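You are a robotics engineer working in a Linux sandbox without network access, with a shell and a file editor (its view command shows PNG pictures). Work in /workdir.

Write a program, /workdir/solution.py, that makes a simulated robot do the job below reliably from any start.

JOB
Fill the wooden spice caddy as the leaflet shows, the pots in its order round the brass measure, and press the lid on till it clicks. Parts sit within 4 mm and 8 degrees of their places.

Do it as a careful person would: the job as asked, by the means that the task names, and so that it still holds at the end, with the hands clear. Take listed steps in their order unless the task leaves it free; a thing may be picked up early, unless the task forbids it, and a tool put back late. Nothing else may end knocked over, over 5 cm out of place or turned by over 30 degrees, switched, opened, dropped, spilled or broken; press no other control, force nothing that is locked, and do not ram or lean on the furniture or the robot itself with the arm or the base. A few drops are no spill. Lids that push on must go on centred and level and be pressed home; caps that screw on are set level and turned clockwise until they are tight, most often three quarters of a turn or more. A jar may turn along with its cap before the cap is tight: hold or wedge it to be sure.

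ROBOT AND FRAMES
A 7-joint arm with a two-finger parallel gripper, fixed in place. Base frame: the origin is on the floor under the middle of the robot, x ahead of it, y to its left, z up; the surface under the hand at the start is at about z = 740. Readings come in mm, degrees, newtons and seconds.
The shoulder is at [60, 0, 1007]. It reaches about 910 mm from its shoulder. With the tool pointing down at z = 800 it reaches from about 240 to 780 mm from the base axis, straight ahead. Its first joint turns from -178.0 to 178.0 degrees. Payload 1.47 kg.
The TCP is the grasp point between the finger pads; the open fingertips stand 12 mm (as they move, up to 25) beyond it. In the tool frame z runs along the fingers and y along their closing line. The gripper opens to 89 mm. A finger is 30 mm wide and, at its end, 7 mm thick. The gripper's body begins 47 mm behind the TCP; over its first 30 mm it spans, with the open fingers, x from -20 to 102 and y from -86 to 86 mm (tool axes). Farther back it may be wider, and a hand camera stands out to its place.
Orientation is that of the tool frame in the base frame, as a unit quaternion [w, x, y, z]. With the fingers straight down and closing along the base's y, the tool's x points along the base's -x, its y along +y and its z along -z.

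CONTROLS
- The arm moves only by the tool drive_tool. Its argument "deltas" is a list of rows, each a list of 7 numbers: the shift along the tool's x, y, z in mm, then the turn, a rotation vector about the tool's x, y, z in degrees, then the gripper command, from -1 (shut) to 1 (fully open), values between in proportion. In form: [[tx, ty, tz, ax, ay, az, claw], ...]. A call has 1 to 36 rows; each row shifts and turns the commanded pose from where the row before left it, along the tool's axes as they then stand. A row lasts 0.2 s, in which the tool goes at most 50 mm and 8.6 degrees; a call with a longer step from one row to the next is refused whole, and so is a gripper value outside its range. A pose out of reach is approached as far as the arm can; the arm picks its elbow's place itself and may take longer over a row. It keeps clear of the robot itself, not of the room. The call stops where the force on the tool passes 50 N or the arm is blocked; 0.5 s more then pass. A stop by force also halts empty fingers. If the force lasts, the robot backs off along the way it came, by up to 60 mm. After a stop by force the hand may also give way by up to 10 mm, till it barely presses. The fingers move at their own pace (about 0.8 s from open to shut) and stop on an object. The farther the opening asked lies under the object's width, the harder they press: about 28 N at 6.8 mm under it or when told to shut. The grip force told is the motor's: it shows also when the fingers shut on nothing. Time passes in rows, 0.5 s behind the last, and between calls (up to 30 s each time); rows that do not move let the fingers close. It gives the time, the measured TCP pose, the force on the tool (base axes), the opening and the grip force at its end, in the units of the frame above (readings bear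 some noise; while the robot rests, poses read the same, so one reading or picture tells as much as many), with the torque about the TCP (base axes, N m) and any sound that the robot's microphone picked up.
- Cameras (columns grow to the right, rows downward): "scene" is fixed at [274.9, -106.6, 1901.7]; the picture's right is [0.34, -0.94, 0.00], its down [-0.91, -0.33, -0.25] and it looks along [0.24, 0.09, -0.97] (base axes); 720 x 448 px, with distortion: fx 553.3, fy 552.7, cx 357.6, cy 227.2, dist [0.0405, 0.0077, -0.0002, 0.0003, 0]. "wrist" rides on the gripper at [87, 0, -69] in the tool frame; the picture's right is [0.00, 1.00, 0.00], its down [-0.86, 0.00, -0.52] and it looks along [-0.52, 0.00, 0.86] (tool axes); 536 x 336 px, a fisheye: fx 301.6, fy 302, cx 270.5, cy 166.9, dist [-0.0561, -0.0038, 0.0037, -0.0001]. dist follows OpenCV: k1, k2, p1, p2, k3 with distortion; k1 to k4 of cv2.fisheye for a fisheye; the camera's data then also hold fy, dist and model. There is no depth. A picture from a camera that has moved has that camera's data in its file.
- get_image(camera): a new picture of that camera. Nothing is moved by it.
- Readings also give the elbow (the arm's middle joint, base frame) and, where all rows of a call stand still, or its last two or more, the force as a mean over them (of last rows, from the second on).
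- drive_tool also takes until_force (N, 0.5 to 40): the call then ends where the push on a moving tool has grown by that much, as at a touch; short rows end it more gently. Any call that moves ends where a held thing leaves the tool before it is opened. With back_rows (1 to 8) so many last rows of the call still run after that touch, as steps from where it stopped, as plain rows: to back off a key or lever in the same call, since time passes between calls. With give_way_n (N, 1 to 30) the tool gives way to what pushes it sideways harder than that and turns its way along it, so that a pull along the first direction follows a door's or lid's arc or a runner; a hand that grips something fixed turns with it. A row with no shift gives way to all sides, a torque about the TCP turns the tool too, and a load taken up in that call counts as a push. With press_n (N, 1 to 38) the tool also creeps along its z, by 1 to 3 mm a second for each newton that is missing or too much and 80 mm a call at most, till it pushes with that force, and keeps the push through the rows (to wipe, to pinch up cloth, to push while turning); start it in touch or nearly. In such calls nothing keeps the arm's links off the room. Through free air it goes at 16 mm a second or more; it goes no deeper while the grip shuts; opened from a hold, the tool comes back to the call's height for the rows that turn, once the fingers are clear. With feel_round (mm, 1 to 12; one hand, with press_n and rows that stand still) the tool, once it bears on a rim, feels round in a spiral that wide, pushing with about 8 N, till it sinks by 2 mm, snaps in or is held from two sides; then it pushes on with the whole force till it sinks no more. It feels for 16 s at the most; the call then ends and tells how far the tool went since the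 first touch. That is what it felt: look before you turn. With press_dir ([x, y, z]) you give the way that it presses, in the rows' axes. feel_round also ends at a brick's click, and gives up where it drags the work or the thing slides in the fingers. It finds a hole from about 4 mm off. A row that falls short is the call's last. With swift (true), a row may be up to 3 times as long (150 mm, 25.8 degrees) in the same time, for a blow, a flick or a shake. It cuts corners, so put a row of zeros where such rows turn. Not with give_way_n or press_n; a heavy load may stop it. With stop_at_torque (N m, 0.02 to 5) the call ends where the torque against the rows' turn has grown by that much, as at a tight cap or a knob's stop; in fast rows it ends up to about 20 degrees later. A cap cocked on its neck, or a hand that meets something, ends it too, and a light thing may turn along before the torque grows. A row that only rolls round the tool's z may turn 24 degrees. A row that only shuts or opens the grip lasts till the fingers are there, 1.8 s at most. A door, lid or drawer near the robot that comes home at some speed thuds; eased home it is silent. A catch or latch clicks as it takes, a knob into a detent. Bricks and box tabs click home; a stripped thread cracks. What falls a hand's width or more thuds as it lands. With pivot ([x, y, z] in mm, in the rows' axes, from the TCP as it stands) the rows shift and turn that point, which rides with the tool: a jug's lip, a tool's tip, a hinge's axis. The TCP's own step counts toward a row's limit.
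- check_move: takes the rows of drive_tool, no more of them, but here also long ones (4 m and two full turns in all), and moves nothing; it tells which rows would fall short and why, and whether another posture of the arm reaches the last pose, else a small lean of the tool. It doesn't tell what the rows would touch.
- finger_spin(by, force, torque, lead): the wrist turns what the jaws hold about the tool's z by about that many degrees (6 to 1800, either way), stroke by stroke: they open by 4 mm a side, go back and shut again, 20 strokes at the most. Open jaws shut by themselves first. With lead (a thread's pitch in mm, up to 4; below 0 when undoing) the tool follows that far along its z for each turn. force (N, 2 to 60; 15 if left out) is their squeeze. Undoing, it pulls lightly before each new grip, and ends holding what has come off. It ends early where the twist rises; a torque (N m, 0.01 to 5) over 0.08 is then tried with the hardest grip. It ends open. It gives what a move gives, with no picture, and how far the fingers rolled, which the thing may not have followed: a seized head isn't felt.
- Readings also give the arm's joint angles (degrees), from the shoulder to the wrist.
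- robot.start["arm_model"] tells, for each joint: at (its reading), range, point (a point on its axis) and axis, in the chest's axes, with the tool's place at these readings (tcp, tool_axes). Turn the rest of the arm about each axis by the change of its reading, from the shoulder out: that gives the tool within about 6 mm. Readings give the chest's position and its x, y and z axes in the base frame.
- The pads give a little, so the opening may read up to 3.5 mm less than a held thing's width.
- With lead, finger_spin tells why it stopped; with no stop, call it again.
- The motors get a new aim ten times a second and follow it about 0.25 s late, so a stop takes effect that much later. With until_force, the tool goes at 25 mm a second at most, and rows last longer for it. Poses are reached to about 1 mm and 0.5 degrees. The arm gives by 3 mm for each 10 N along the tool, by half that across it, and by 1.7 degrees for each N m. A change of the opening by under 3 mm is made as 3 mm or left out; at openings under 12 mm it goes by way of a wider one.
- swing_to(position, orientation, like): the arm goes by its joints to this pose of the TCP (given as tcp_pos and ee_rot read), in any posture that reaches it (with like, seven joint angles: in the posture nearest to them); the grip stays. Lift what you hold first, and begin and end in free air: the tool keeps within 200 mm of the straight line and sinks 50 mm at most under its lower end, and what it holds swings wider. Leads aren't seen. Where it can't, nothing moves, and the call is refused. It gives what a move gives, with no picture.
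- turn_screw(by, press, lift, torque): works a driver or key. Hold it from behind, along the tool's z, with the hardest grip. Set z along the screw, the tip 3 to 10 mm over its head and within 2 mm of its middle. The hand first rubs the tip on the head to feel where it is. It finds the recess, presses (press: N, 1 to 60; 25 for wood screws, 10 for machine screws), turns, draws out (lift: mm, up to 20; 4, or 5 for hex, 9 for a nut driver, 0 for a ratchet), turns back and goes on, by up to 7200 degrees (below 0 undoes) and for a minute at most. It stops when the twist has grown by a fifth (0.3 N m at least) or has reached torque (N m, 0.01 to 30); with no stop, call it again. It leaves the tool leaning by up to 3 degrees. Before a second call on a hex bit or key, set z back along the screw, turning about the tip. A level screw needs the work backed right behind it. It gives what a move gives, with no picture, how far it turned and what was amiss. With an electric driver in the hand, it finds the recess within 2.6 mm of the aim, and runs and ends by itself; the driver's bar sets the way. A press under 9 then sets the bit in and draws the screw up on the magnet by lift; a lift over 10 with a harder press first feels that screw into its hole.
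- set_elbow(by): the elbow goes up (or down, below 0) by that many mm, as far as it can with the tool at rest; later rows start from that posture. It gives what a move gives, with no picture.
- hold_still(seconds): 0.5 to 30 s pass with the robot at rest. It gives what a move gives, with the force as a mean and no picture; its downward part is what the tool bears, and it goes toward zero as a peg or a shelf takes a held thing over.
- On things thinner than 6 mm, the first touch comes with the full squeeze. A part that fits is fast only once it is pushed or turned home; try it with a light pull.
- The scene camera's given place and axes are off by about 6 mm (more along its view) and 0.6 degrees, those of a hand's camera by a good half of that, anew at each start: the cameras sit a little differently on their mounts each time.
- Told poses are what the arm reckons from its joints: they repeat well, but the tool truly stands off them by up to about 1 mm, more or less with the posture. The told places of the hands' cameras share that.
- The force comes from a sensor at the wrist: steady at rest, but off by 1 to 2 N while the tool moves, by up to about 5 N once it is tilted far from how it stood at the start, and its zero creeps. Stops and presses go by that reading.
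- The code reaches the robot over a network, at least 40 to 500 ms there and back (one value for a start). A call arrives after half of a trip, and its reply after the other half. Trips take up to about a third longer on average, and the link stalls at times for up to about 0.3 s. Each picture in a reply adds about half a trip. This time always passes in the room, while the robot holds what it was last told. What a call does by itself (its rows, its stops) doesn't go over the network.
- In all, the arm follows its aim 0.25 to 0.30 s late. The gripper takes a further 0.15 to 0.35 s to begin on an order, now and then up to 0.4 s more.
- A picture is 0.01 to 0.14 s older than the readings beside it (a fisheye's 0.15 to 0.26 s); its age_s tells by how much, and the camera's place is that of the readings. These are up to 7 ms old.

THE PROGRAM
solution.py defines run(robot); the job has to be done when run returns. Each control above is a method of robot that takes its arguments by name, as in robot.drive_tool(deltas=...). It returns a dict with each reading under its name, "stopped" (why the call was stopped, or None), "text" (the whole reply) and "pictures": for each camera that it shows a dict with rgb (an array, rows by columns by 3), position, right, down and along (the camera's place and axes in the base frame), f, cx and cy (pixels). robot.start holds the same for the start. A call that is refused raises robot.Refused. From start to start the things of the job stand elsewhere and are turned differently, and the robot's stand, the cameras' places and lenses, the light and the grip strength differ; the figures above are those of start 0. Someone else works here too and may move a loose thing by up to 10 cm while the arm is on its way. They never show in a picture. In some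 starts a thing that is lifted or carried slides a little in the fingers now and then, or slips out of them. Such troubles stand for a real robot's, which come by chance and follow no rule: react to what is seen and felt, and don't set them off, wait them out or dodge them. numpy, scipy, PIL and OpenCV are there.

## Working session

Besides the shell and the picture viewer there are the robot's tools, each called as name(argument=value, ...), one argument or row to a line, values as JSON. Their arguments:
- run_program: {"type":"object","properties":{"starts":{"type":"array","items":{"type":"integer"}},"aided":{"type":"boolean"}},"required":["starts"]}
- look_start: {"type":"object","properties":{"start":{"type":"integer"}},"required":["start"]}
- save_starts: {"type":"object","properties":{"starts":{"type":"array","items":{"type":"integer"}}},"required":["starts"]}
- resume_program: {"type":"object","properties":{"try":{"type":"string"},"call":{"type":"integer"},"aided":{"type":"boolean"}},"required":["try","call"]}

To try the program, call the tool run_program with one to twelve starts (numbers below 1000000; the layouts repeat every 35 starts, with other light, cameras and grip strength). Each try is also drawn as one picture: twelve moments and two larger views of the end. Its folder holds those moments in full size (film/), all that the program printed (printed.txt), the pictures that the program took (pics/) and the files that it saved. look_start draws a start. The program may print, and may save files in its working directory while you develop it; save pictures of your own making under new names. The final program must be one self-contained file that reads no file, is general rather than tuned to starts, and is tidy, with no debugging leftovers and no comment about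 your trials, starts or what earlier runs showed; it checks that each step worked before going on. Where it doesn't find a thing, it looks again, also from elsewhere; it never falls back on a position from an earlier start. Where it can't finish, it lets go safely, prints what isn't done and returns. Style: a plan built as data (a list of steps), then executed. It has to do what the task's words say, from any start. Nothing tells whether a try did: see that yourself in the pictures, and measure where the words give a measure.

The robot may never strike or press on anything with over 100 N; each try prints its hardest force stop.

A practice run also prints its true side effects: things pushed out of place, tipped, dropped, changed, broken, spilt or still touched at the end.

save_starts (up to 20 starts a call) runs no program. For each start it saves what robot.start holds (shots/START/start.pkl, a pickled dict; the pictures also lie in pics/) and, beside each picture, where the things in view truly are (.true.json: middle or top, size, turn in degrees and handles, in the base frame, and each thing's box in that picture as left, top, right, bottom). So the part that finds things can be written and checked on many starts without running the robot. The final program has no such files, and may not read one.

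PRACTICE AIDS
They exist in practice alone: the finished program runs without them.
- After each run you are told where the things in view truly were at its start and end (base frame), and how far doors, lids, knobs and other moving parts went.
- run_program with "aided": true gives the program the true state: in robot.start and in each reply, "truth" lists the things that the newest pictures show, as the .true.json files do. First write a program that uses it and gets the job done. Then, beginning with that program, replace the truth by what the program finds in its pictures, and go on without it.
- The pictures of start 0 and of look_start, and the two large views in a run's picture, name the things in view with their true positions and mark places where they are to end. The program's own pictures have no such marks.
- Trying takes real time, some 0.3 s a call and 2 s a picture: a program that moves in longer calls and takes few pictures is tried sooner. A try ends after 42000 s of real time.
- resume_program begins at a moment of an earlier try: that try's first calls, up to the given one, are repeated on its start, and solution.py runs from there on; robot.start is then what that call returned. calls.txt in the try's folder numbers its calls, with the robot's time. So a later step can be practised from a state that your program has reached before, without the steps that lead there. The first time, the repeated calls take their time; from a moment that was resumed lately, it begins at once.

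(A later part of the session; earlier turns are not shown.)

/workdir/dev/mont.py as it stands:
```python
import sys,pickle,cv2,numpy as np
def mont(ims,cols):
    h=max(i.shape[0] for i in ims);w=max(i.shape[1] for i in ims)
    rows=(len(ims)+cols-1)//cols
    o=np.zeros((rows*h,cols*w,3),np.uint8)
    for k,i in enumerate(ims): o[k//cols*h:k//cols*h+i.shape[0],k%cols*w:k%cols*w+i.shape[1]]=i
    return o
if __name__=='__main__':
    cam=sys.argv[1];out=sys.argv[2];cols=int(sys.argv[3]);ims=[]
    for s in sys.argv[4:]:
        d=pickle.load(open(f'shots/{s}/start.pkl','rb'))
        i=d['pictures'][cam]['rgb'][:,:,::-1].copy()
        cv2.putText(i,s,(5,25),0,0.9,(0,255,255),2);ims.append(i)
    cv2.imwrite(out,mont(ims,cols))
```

View /workdir/viz/m1.png

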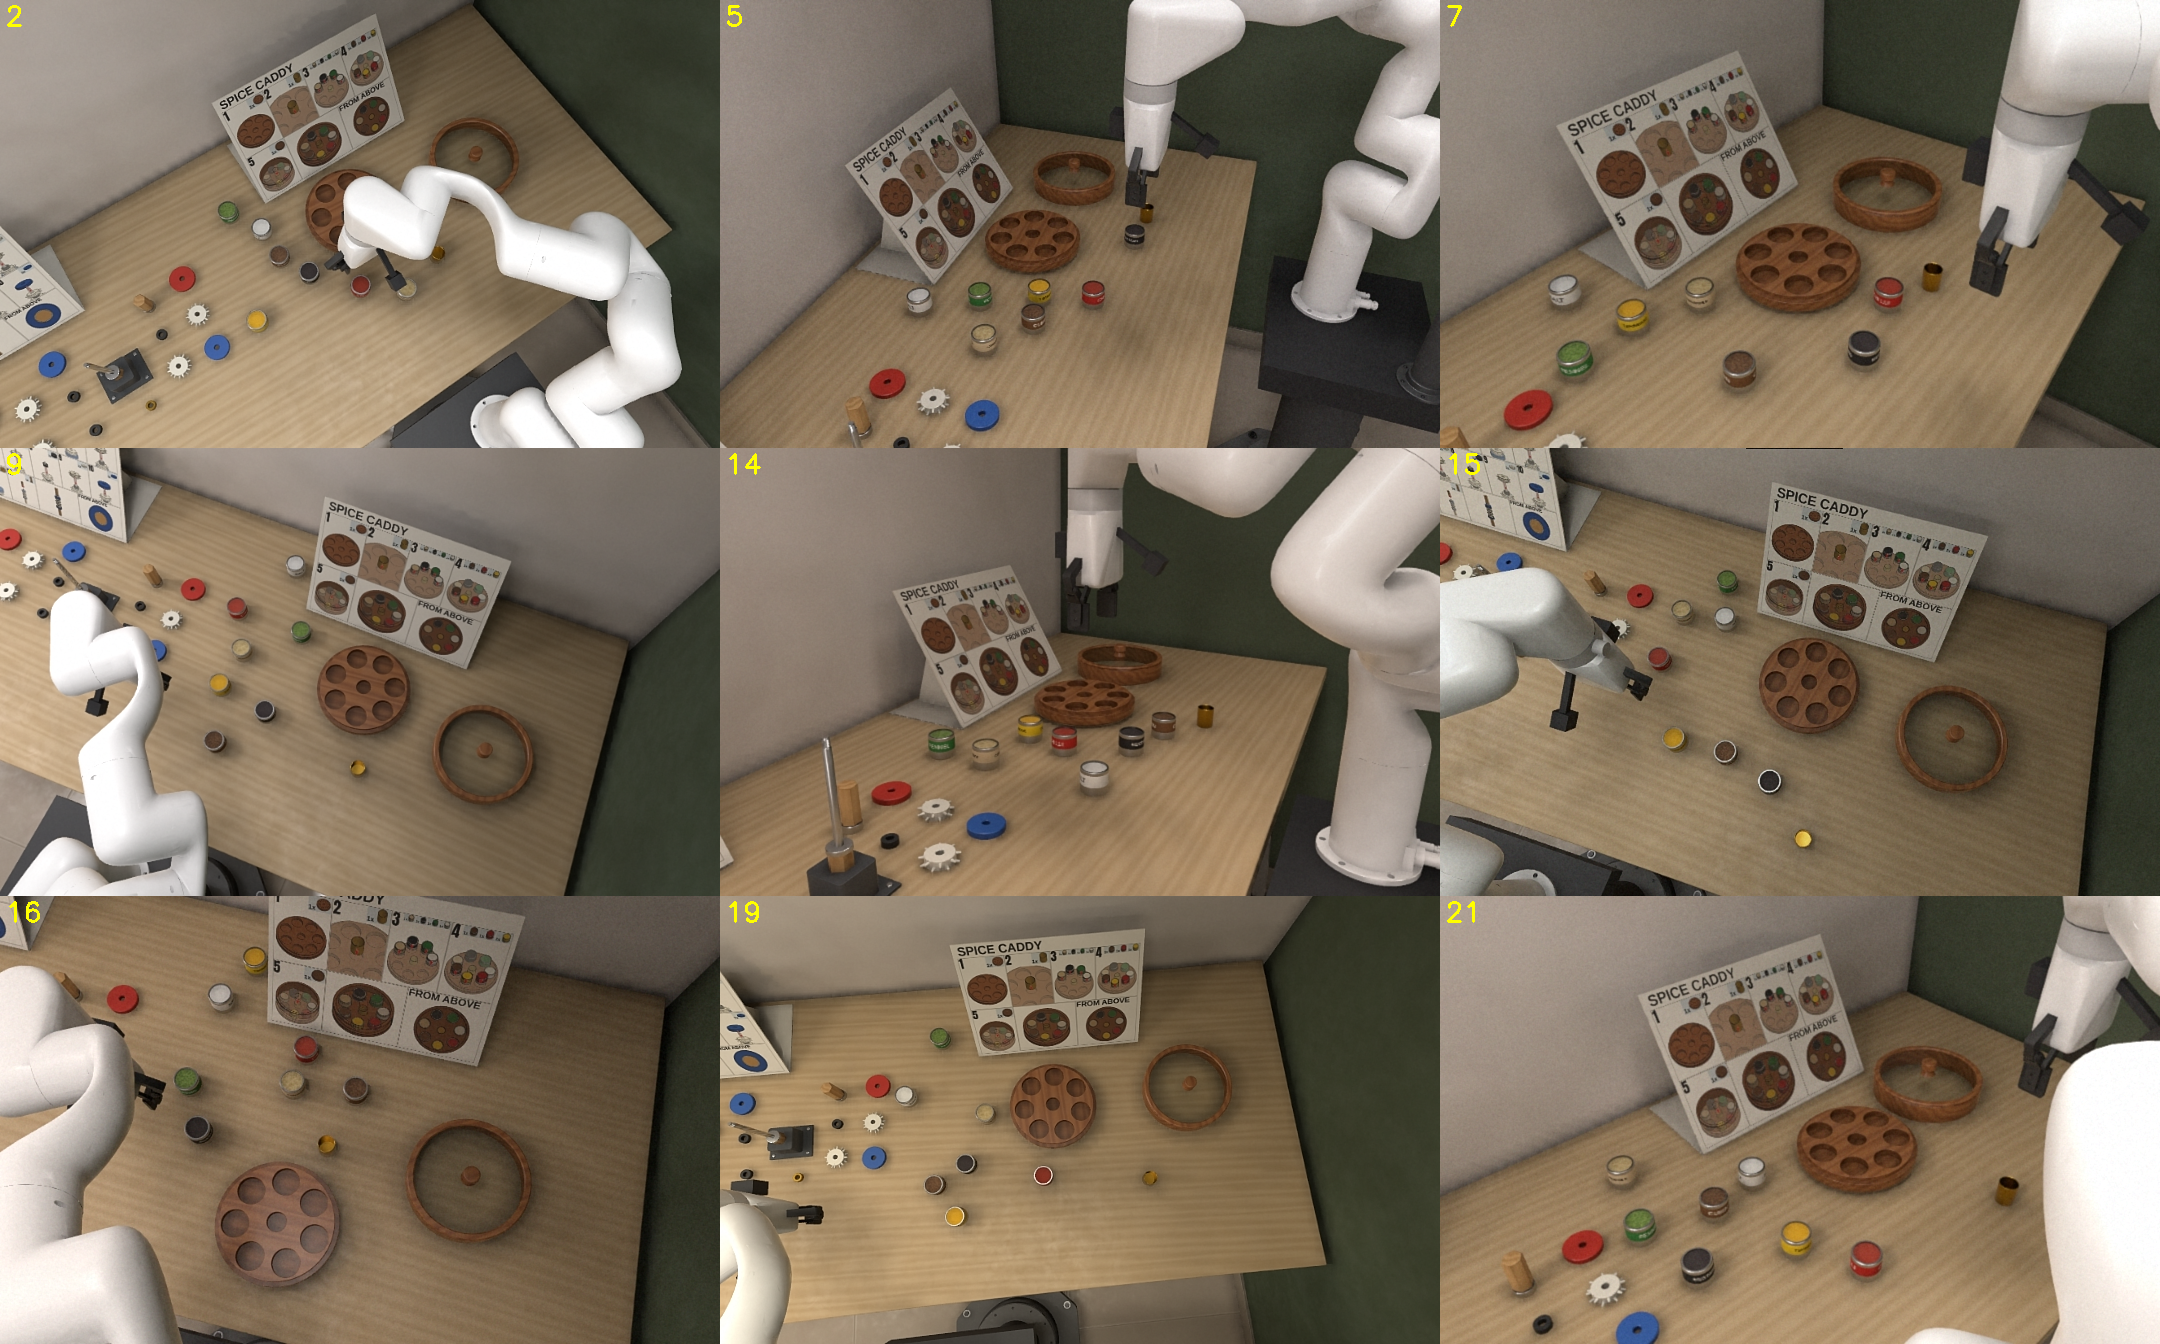

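View /workdir/viz/m2.png

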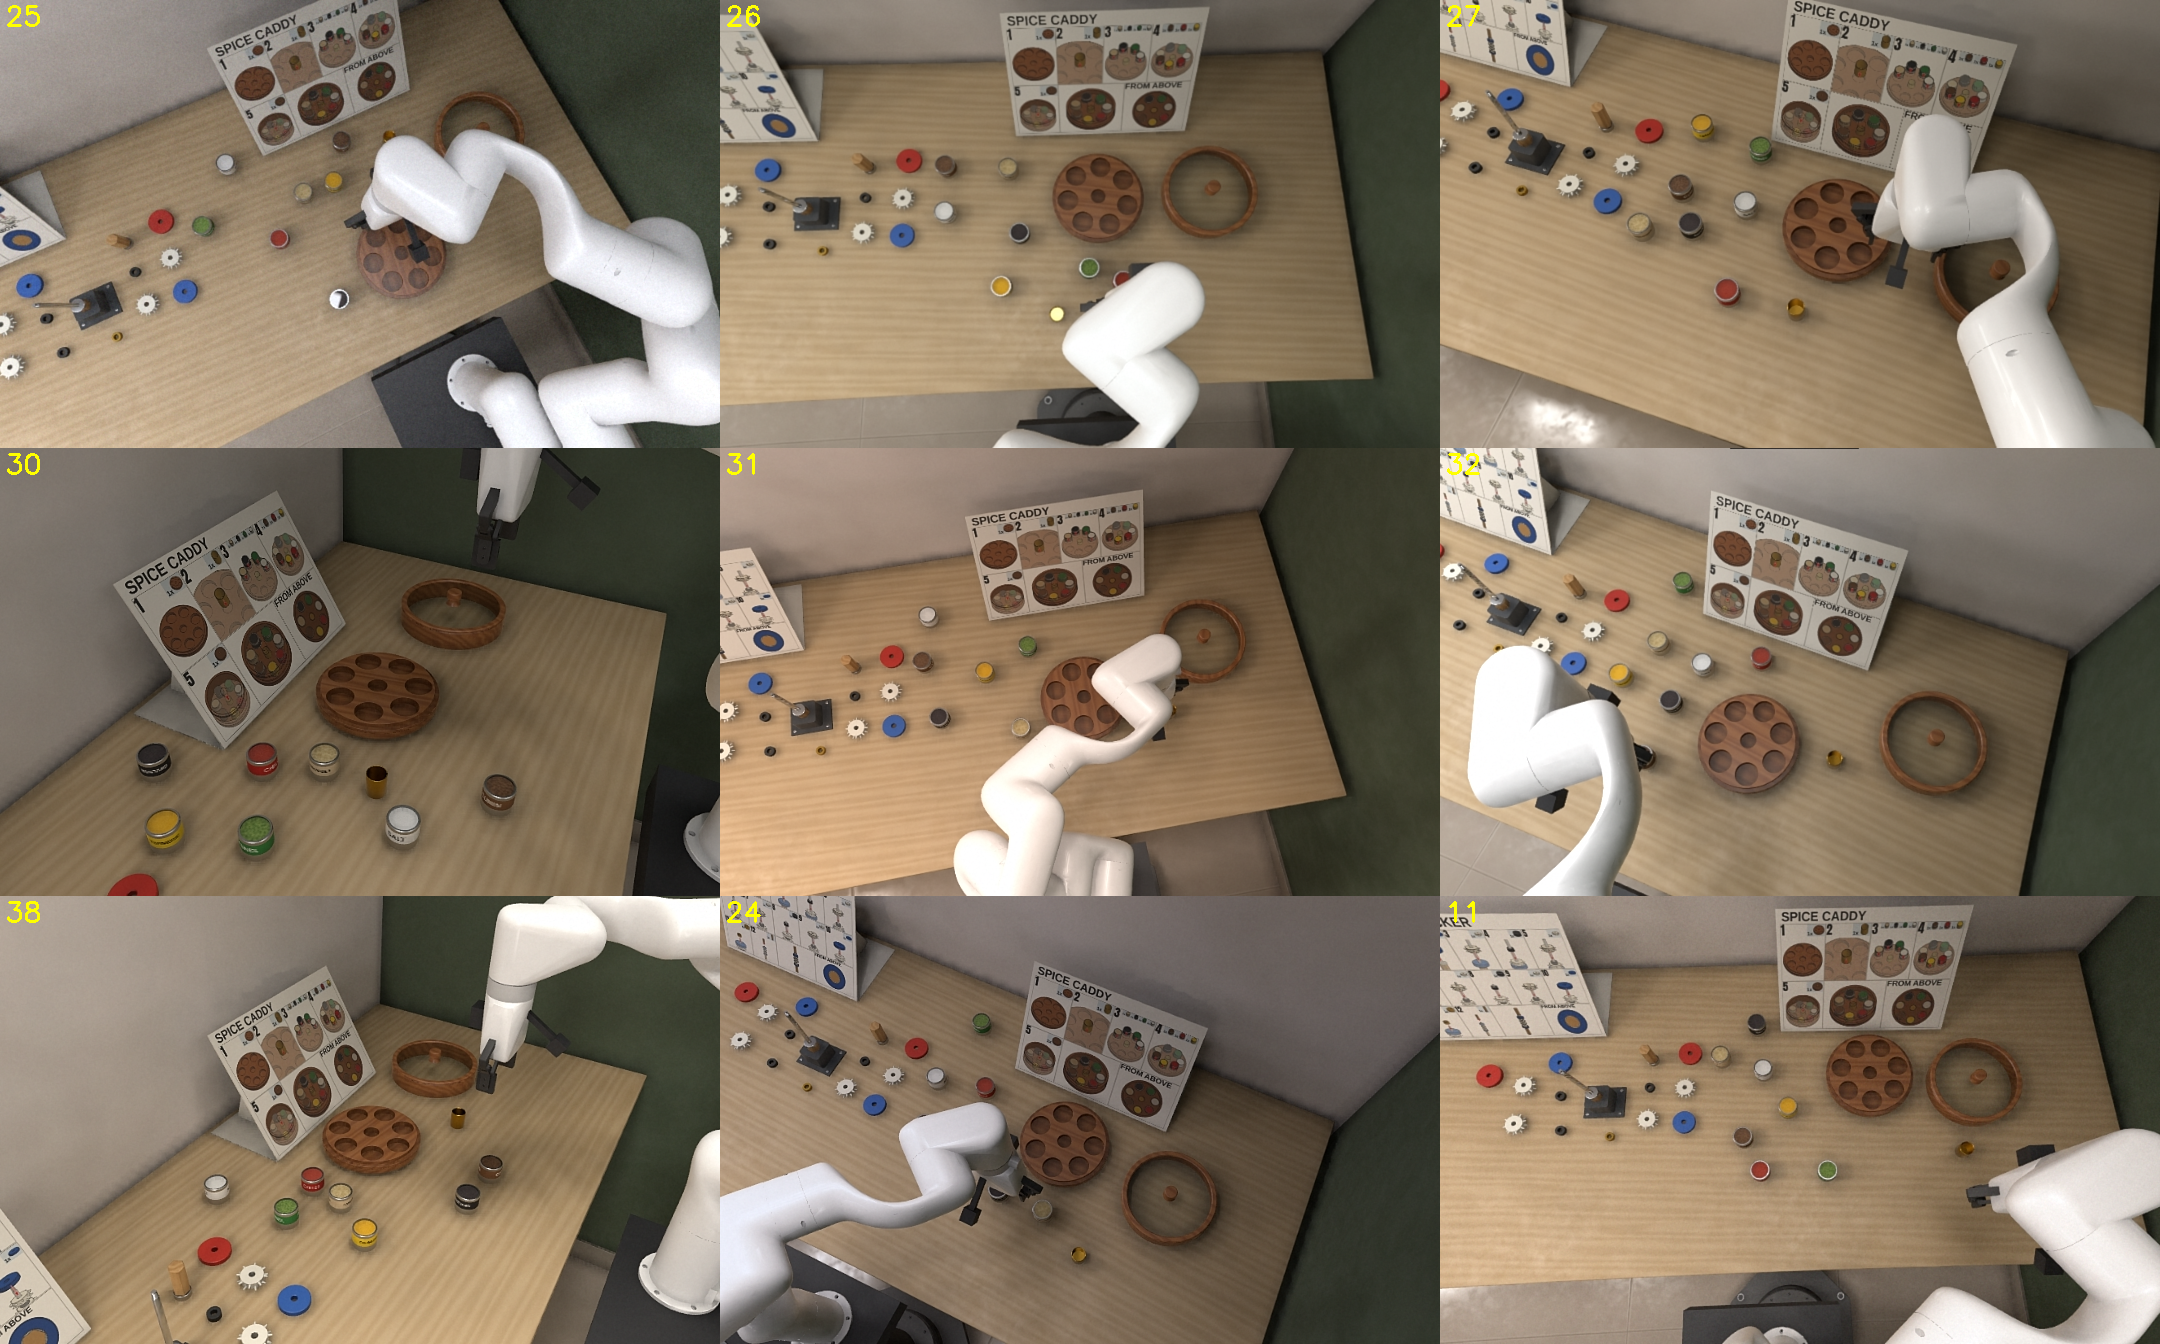

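```bash
cd /workdir; cat > dev/base.py <<'E'
import numpy as np, cv2, pickle
from scipy.spatial.transform import Rotation as Rot
def quat2R(q): return Rot.from_quat([q[1],q[2],q[3],q[0]]).as_matrix()
def R2quat(R):
    x,y,z,w=Rot.from_matrix(R).as_quat(); return [w,x,y,z]
DOWN=np.diag([-1.,1,-1])
def rz(a): return Rot.from_euler('z',a,degrees=True).as_matrix()
def ry(a): return Rot.from_euler('y',a,degrees=True).as_matrix()
CAMP=np.array([87.,0,-69]); CAMA=np.array([-0.5169,0,0.8561])
class Arm:
    def __init__(s,robot):
        s.r=robot; s.last=robot.start; s.claw=1.0
    @property
    def p(s): return np.array(s.last['tcp_pos'],float)
    @property
    def R(s): return quat2R(s.last['ee_rot'])
    def rows(s,p,R,step=45,ang=8):
        p0,R0=s.p,s.R
        rv=Rot.from_matrix(R0.T@R).as_rotvec()
        n=int(max(1,np.ceil(np.linalg.norm(p-p0)/step),np.ceil(np.degrees(np.linalg.norm(rv))/ang)))
        out=[]
        for i in range(n):
            Ri=R0@Rot.from_rotvec(rv*i/n).as_matrix()
            out.append([*map(float,Ri.T@(p-p0)/n),*map(float,np.degrees(rv)/n),s.claw])
        return out
    def go(s,p,R=None,step=45,**k):
        R=s.R if R is None else R
        p=np.array(p,float)
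        rows=s.rows(p,R,step)
        for i in range(0,len(rows),36):
            s.last=s.r.drive_tool(deltas=rows[i:i+36],**k)
        print('go',p.round(1),'->',s.p,s.last['stopped'],'F',s.last['wrist_force'],'w',s.last['gripper_width'],s.last['joint angles'],'t',s.last['t'],list(s.last.get('pictures',{})))
        return s.last
    def grip(s,c):
        s.claw=c; s.last=s.r.drive_tool(deltas=[[0,0,0,0,0,0,c]]); print('grip',c,s.last['gripper_width'],s.last['grip_force'],s.last['wrist_force']); return s.last
    def aim(s,target,dist,R):
        return s.go(np.array(target)-R@CAMA*dist-R@CAMP,R)
E
cat dev/base.py > solution.py; cat >> solution.py <<'E'
def run(robot):
    a=Arm(robot)
    print(robot.start.keys())
    log=[]
    def shot():
        r=robot.get_image(camera='wrist'); log.append(r); return r
    r=a.aim([845,0,880],330,ry(-30)@DOWN); print(r['text']); print(r.keys())
    r=shot(); print(r['text']); print(r.keys())
    for y in(130,0,-130):
        a.aim([870,y,930],200,ry(-30)@DOWN); shot()
    for y in(-130,0,130):
        a.aim([825,y,820],200,ry(-15)@DOWN); shot()
    a.go([550,0,950],DOWN)
    a.aim([646,-7,774],220,DOWN); shot()
    a.aim([646,-7,774],220,ry(25)@DOWN); shot()
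    a.aim([587,157,770],170,DOWN); shot()
    a.aim([459,-11,770],170,DOWN); shot()
    a.go([500,-100,950],DOWN)
    a.aim([588,-334,790],230,DOWN); shot()
    robot.get_image(camera='scene')
    pickle.dump(log,open('explore0.pkl','wb'))
E
```

```text
(no output)
```

run_program(
  starts=[0],
  aided=true,
)

```text
start 0: the program ran to its end; ended at 27 s after 27 calls; force stops 0; side effects: none; picture: runs/004_start0/film.png
truly, at the start (base frame, mm): round wooden spice caddy middle [646.0, -7.0, 757.0], turned -86.0 degrees; yellow turmeric pot middle [786.0, 342.0, 761.0], turned 13.0 degrees; red chilli pot middle [347.0, 250.0, 761.0], turned -86.0 degrees; white salt pot middle [724.0, 170.0, 761.0], turned -53.0 degrees; green fennel pot middle [692.0, 329.0, 761.0], turned -34.0 degrees; black mustard pot middle [587.0, 157.0, 761.0], turned 62.0 degrees; beige coriander pot middle [455.0, 273.0, 761.0], turned 22.0 degrees; brown cumin pot middle [594.0, 326.0, 761.0], turned -131.0 degrees; brass measure middle [459.0, -11.0, 760.0], turned -170.0 degrees; wooden window lid middle [588.0, -334.0, 777.0], turned -59.0 degrees
truly, at the end (base frame, mm): round wooden spice caddy middle [646.0, -7.0, 757.0], turned -86.0 degrees; yellow turmeric pot middle [786.0, 342.0, 761.0], turned 13.0 degrees; red chilli pot middle [347.0, 250.0, 761.0], turned -86.0 degrees; white salt pot middle [724.0, 170.0, 761.0], turned -53.0 degrees; green fennel pot middle [692.0, 329.0, 761.0], turned -34.0 degrees; black mustard pot middle [587.0, 157.0, 761.0], turned 62.0 degrees; beige coriander pot middle [455.0, 273.0, 761.0], turned 22.0 degrees; brown cumin pot middle [594.0, 326.0, 761.0], turned -131.0 degrees; brass measure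 middle [459.0, -11.0, 760.0], turned -170.0 degrees; wooden window lid middle [588.0, -334.0, 777.0], turned -59.0 degrees
0.6, 1022.5]
ee_rot: [0.255, 0.001, 0.967, 0.0]
wrist_force: [0.3, -0.2, 0.4]
moment: [0.03, 0.07, -0.02]
gripper_width: 88.8
grip_force: 0.0
joint angles: [105.9, -36.3, -91.5, 109.0, -55.2, 48.2, -145.1]
elbow: [158.1, -153.0, 1241.9]
joints allow a turn about the tool's z of: [350.0, -30.0]
chest position: [0.1, 0.0, 1007.0]
chest axes: [[1.0, 0.0, 0.0], [0.0, 1.0, 0.0], [0.0, 0.0, 1.0]]
dict_keys(['stopped', 'text', 't', 'tcp_pos', 'ee_rot', 'wrist_force', 'moment', 'gripper_width', 'grip_force', 'joint angles', 'elbow', "joints allow a turn about the tool's z of", 'chest position', 'chest axes', 'truth', 'pictures'])
taken
dict_keys(['stopped', 'text', 'taken', 'truth', 'pictures'])
go [ 804.7  130.  1010.3] -> [ 804.8  128.9 1011.8] None F [0.5, -0.3, 0.7] w 88.8 [156.9, -53.1, -115.8, 65.6, -64.0, 61.2, -142.6] t 3.7 []
go [ 804.7    0.  1010.3] -> [ 805.2    2.2 1009.6] None F [0.1, 0.1, 0.1] w 88.8 [141.4, -52.4, -112.9, 71.5, -60.7, 56.8, -152.6] t 6.0 []
go [ 804.7 -130.  1010.3] -> [ 803.4 -130.4 1009.7] None F [0.2, -0.1, 0.6] w 88.8 [131.6, -56.8, -109.7, 66.6, -58.5, 58.1, -166.5] t 7.7 []
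go [ 782.7 -130.   914.5] -> [ 783.7 -128.9  916.4] None F [-0.2, 0.3, 1.1] w 88.8 [139.9, -62.6, -116.6, 58.1, -55.5, 70.0, -170.1] t 9.2 []
go [782.7   0.  914.5] -> [782.3  -1.3 912.9] None F [0.2, -0.2, 0.4] w 88.8 [147.2, -60.5, -115.8, 64.5, -58.4, 69.2, -156.0] t 10.7 []
go [782.7 130.  914.5] -> [783.9 129.3 916. ] None F [0.5, -0.5, 0.4] w 88.8 [162.1, -61.4, -118.5, 58.5, -59.0, 71.0, -146.9] t 12.2 []
go [550.   0. 950.] -> [550.   -0.  949.8] None F [0.2, 0.0, 0.4] w 88.8 [104.8, -38.8, -89.3, 111.6, -40.4, 73.5, -151.0] t 15.1 []
go [619.3  -7.  893.3] -> [618.5  -7.8 892.7] None F [0.3, -0.1, 0.4] w 88.8 [123.8, -46.9, -106.7, 98.7, -47.3, 72.4, -151.4] t 16.3 []
go [672.2  -7.  893.5] -> [667.2  -6.7 893.4] None F [0.2, 0.2, -0.1] w 88.8 [167.6, -69.9, -124.9, 26.9, -46.1, 115.6, -169.0] t 18.1 []
go [586.1 157.  846.5] -> [585.3 156.  846.5] None F [0.4, -0.2, 0.3] w 88.8 [137.8, -56.0, -102.9, 103.5, -58.5, 72.2, -127.7] t 20.2 []
go [458.1 -11.  846.5] -> [458.3 -10.4 846.7] None F [0.0, 0.3, 0.3] w 88.8 [89.3, -53.3, -84.1, 136.7, -59.6, 67.7, -138.4] t 22.1 []
go [ 500. -100.  950.] -> [ 501.2 -100.9  949.2] None F [-0.1, -0.1, 0.1] w 88.8 [85.8, -53.0, -77.3, 118.1, -51.4, 82.4, -154.6] t 23.8 []
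go [ 556.1 -334.   917.9] -> [ 554.3 -331.8  918.3] None F [0.3, 0.0, 0.1] w 88.8 [99.4, -87.5, -68.5, 84.0, -90.2, 111.8, -175.5] t 26.4 []
```

```bash
cd /workdir; ls runs/004_start0 runs/004_start0/pics; cat runs/004_start0/calls.txt | head -8; head -c 1500 runs/004_start0/printed.txt; cat > dev/m2.py <<'E'
import sys,cv2,numpy as np
sys.path.insert(0,'dev')
from mont import mont
out=sys.argv[1];cols=int(sys.argv[2]);sc=float(sys.argv[3]);ims=[]
for f in sys.argv[4:]:
    i=cv2.imread(f); i=cv2.resize(i,None,fx=abs(sc),fy=abs(sc),interpolation=cv2.INTER_CUBIC if abs(sc)>=1 else cv2.INTER_AREA)
    if sc<0: i=i[::-1,::-1].copy()
    cv2.putText(i,f.split('/')[-1][:-4],(5,18),0,0.55,(0,255,255),1);ims.append(i)
cv2.imwrite(out,mont(ims,cols))
E
F=($(ls runs/004_start0/pics/*wrist.png)); echo ${F[@]}; python3 dev/m2.py viz/a.png 2 -1.8 ${F[@]: -12:6}; python3 dev/m2.py viz/b.png 2 -1.8 ${F[@]: -6:6}
```

```text
runs/004_start0:
calls.txt
explore0.pkl
film
film.png
pics
printed.txt
solution.py

runs/004_start0/pics:
000_scene.json
000_scene.png
000_wrist.json
000_wrist.png
002_wrist.json
002_wrist.png
004_wrist.json
004_wrist.png
007_wrist.json
007_wrist.png
009_wrist.json
009_wrist.png
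011_wrist.json
011_wrist.png
013_wrist.json
013_wrist.png
016_wrist.json
016_wrist.png
019_wrist.json
019_wrist.png
022_wrist.json
022_wrist.png
024_wrist.json
024_wrist.png
026_wrist.json
026_wrist.png
030_wrist.json
030_wrist.png
031_scene.json
031_scene.png
1 1.8 s drive_tool
2 1.9 s get_image
3 3.7 s drive_tool
4 3.9 s get_image
5 6.0 s drive_tool
6 6.2 s get_image
7 7.7 s drive_tool
8 7.8 s get_image
dict_keys(['stopped', 'text', 't', 'tcp_pos', 'ee_rot', 'wrist_force', 'moment', 'gripper_width', 'grip_force', 'joint angles', 'elbow', 'chest position', 'chest axes', 'truth', 'pictures', 'arm_model'])
go [ 665.9    0.  1023.1] -> [ 6.6610e+02 -6.0000e-01  1.0225e+03] None F [0.3, -0.2, 0.4] w 88.8 [105.9, -36.3, -91.5, 109.0, -55.2, 48.2, -145.1] t 1.8 []
t: 1.8
tcp_pos: [666.1, -0.6, 1022.5]
ee_rot: [0.255, 0.001, 0.967, 0.0]
wrist_force: [0.3, -0.2, 0.4]
moment: [0.03, 0.07, -0.02]
gripper_width: 88.8
grip_force: 0.0
joint angles: [105.9, -36.3, -91.5, 109.0, -55.2, 48.2, -145.1]
elbow: [158.1, -153.0, 1241.9]
joints allow a turn about the tool's z of: [350.0, -30.0]
chest position: [0.1, 0.0, 1007.0]
chest axes: [[1.0, 0.0, 0.0], [0.0, 1.0, 0.0], [0.0, 0.0, 1.0]]
dict_keys(['stopped', 'text', 't', 'tcp_pos', 'ee_rot', 'wrist_force', 'moment', 'gripper_width', 'grip_force', 'joint angles', 'elbow', "joints allow a turn about the tool's z of", 'chest position', 'chest axes', 'truth', 'pictures'])
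taken
dict_keys(['stopped', 'text', 'taken', 'truth', 'pictures'])
go [ 804.7  130.  1010.3] -> [ 804.8  128.9 1011.8] None F [0.5, -0.3, 0.7] w 88.8 [156.9, -53.1, -115.8, 65.6, -64.0, 61.2, -142.6] t 3.7 []
go [ 804.7    0.  1010.3] -> [ 805.2    2.2 1009.6] None F [0.1, 0.1, 0.1] w 88.8 [141.4, -52.4, -112.9, 71.5, -60.7, 56.8, -152.6] t 6.0 []
go [ 804.7 -130.  1010.3] -> [ 803.4 -130.4 1009.7] None F [0.2, -0.1, 0.6] w 88.8 [131.6, -56.8, -109.7, 66.6, -58.5, 58.1, -166.5] truns/004_start0/pics/000_wrist.png runs/004_start0/pics/002_wrist.png runs/004_start0/pics/004_wrist.png runs/004_start0/pics/007_wrist.png runs/004_start0/pics/009_wrist.png runs/004_start0/pics/011_wrist.png runs/004_start0/pics/013_wrist.png runs/004_start0/pics/016_wrist.png runs/004_start0/pics/019_wrist.png runs/004_start0/pics/022_wrist.png runs/004_start0/pics/024_wrist.png runs/004_start0/pics/026_wrist.png runs/004_start0/pics/030_wrist.png
```

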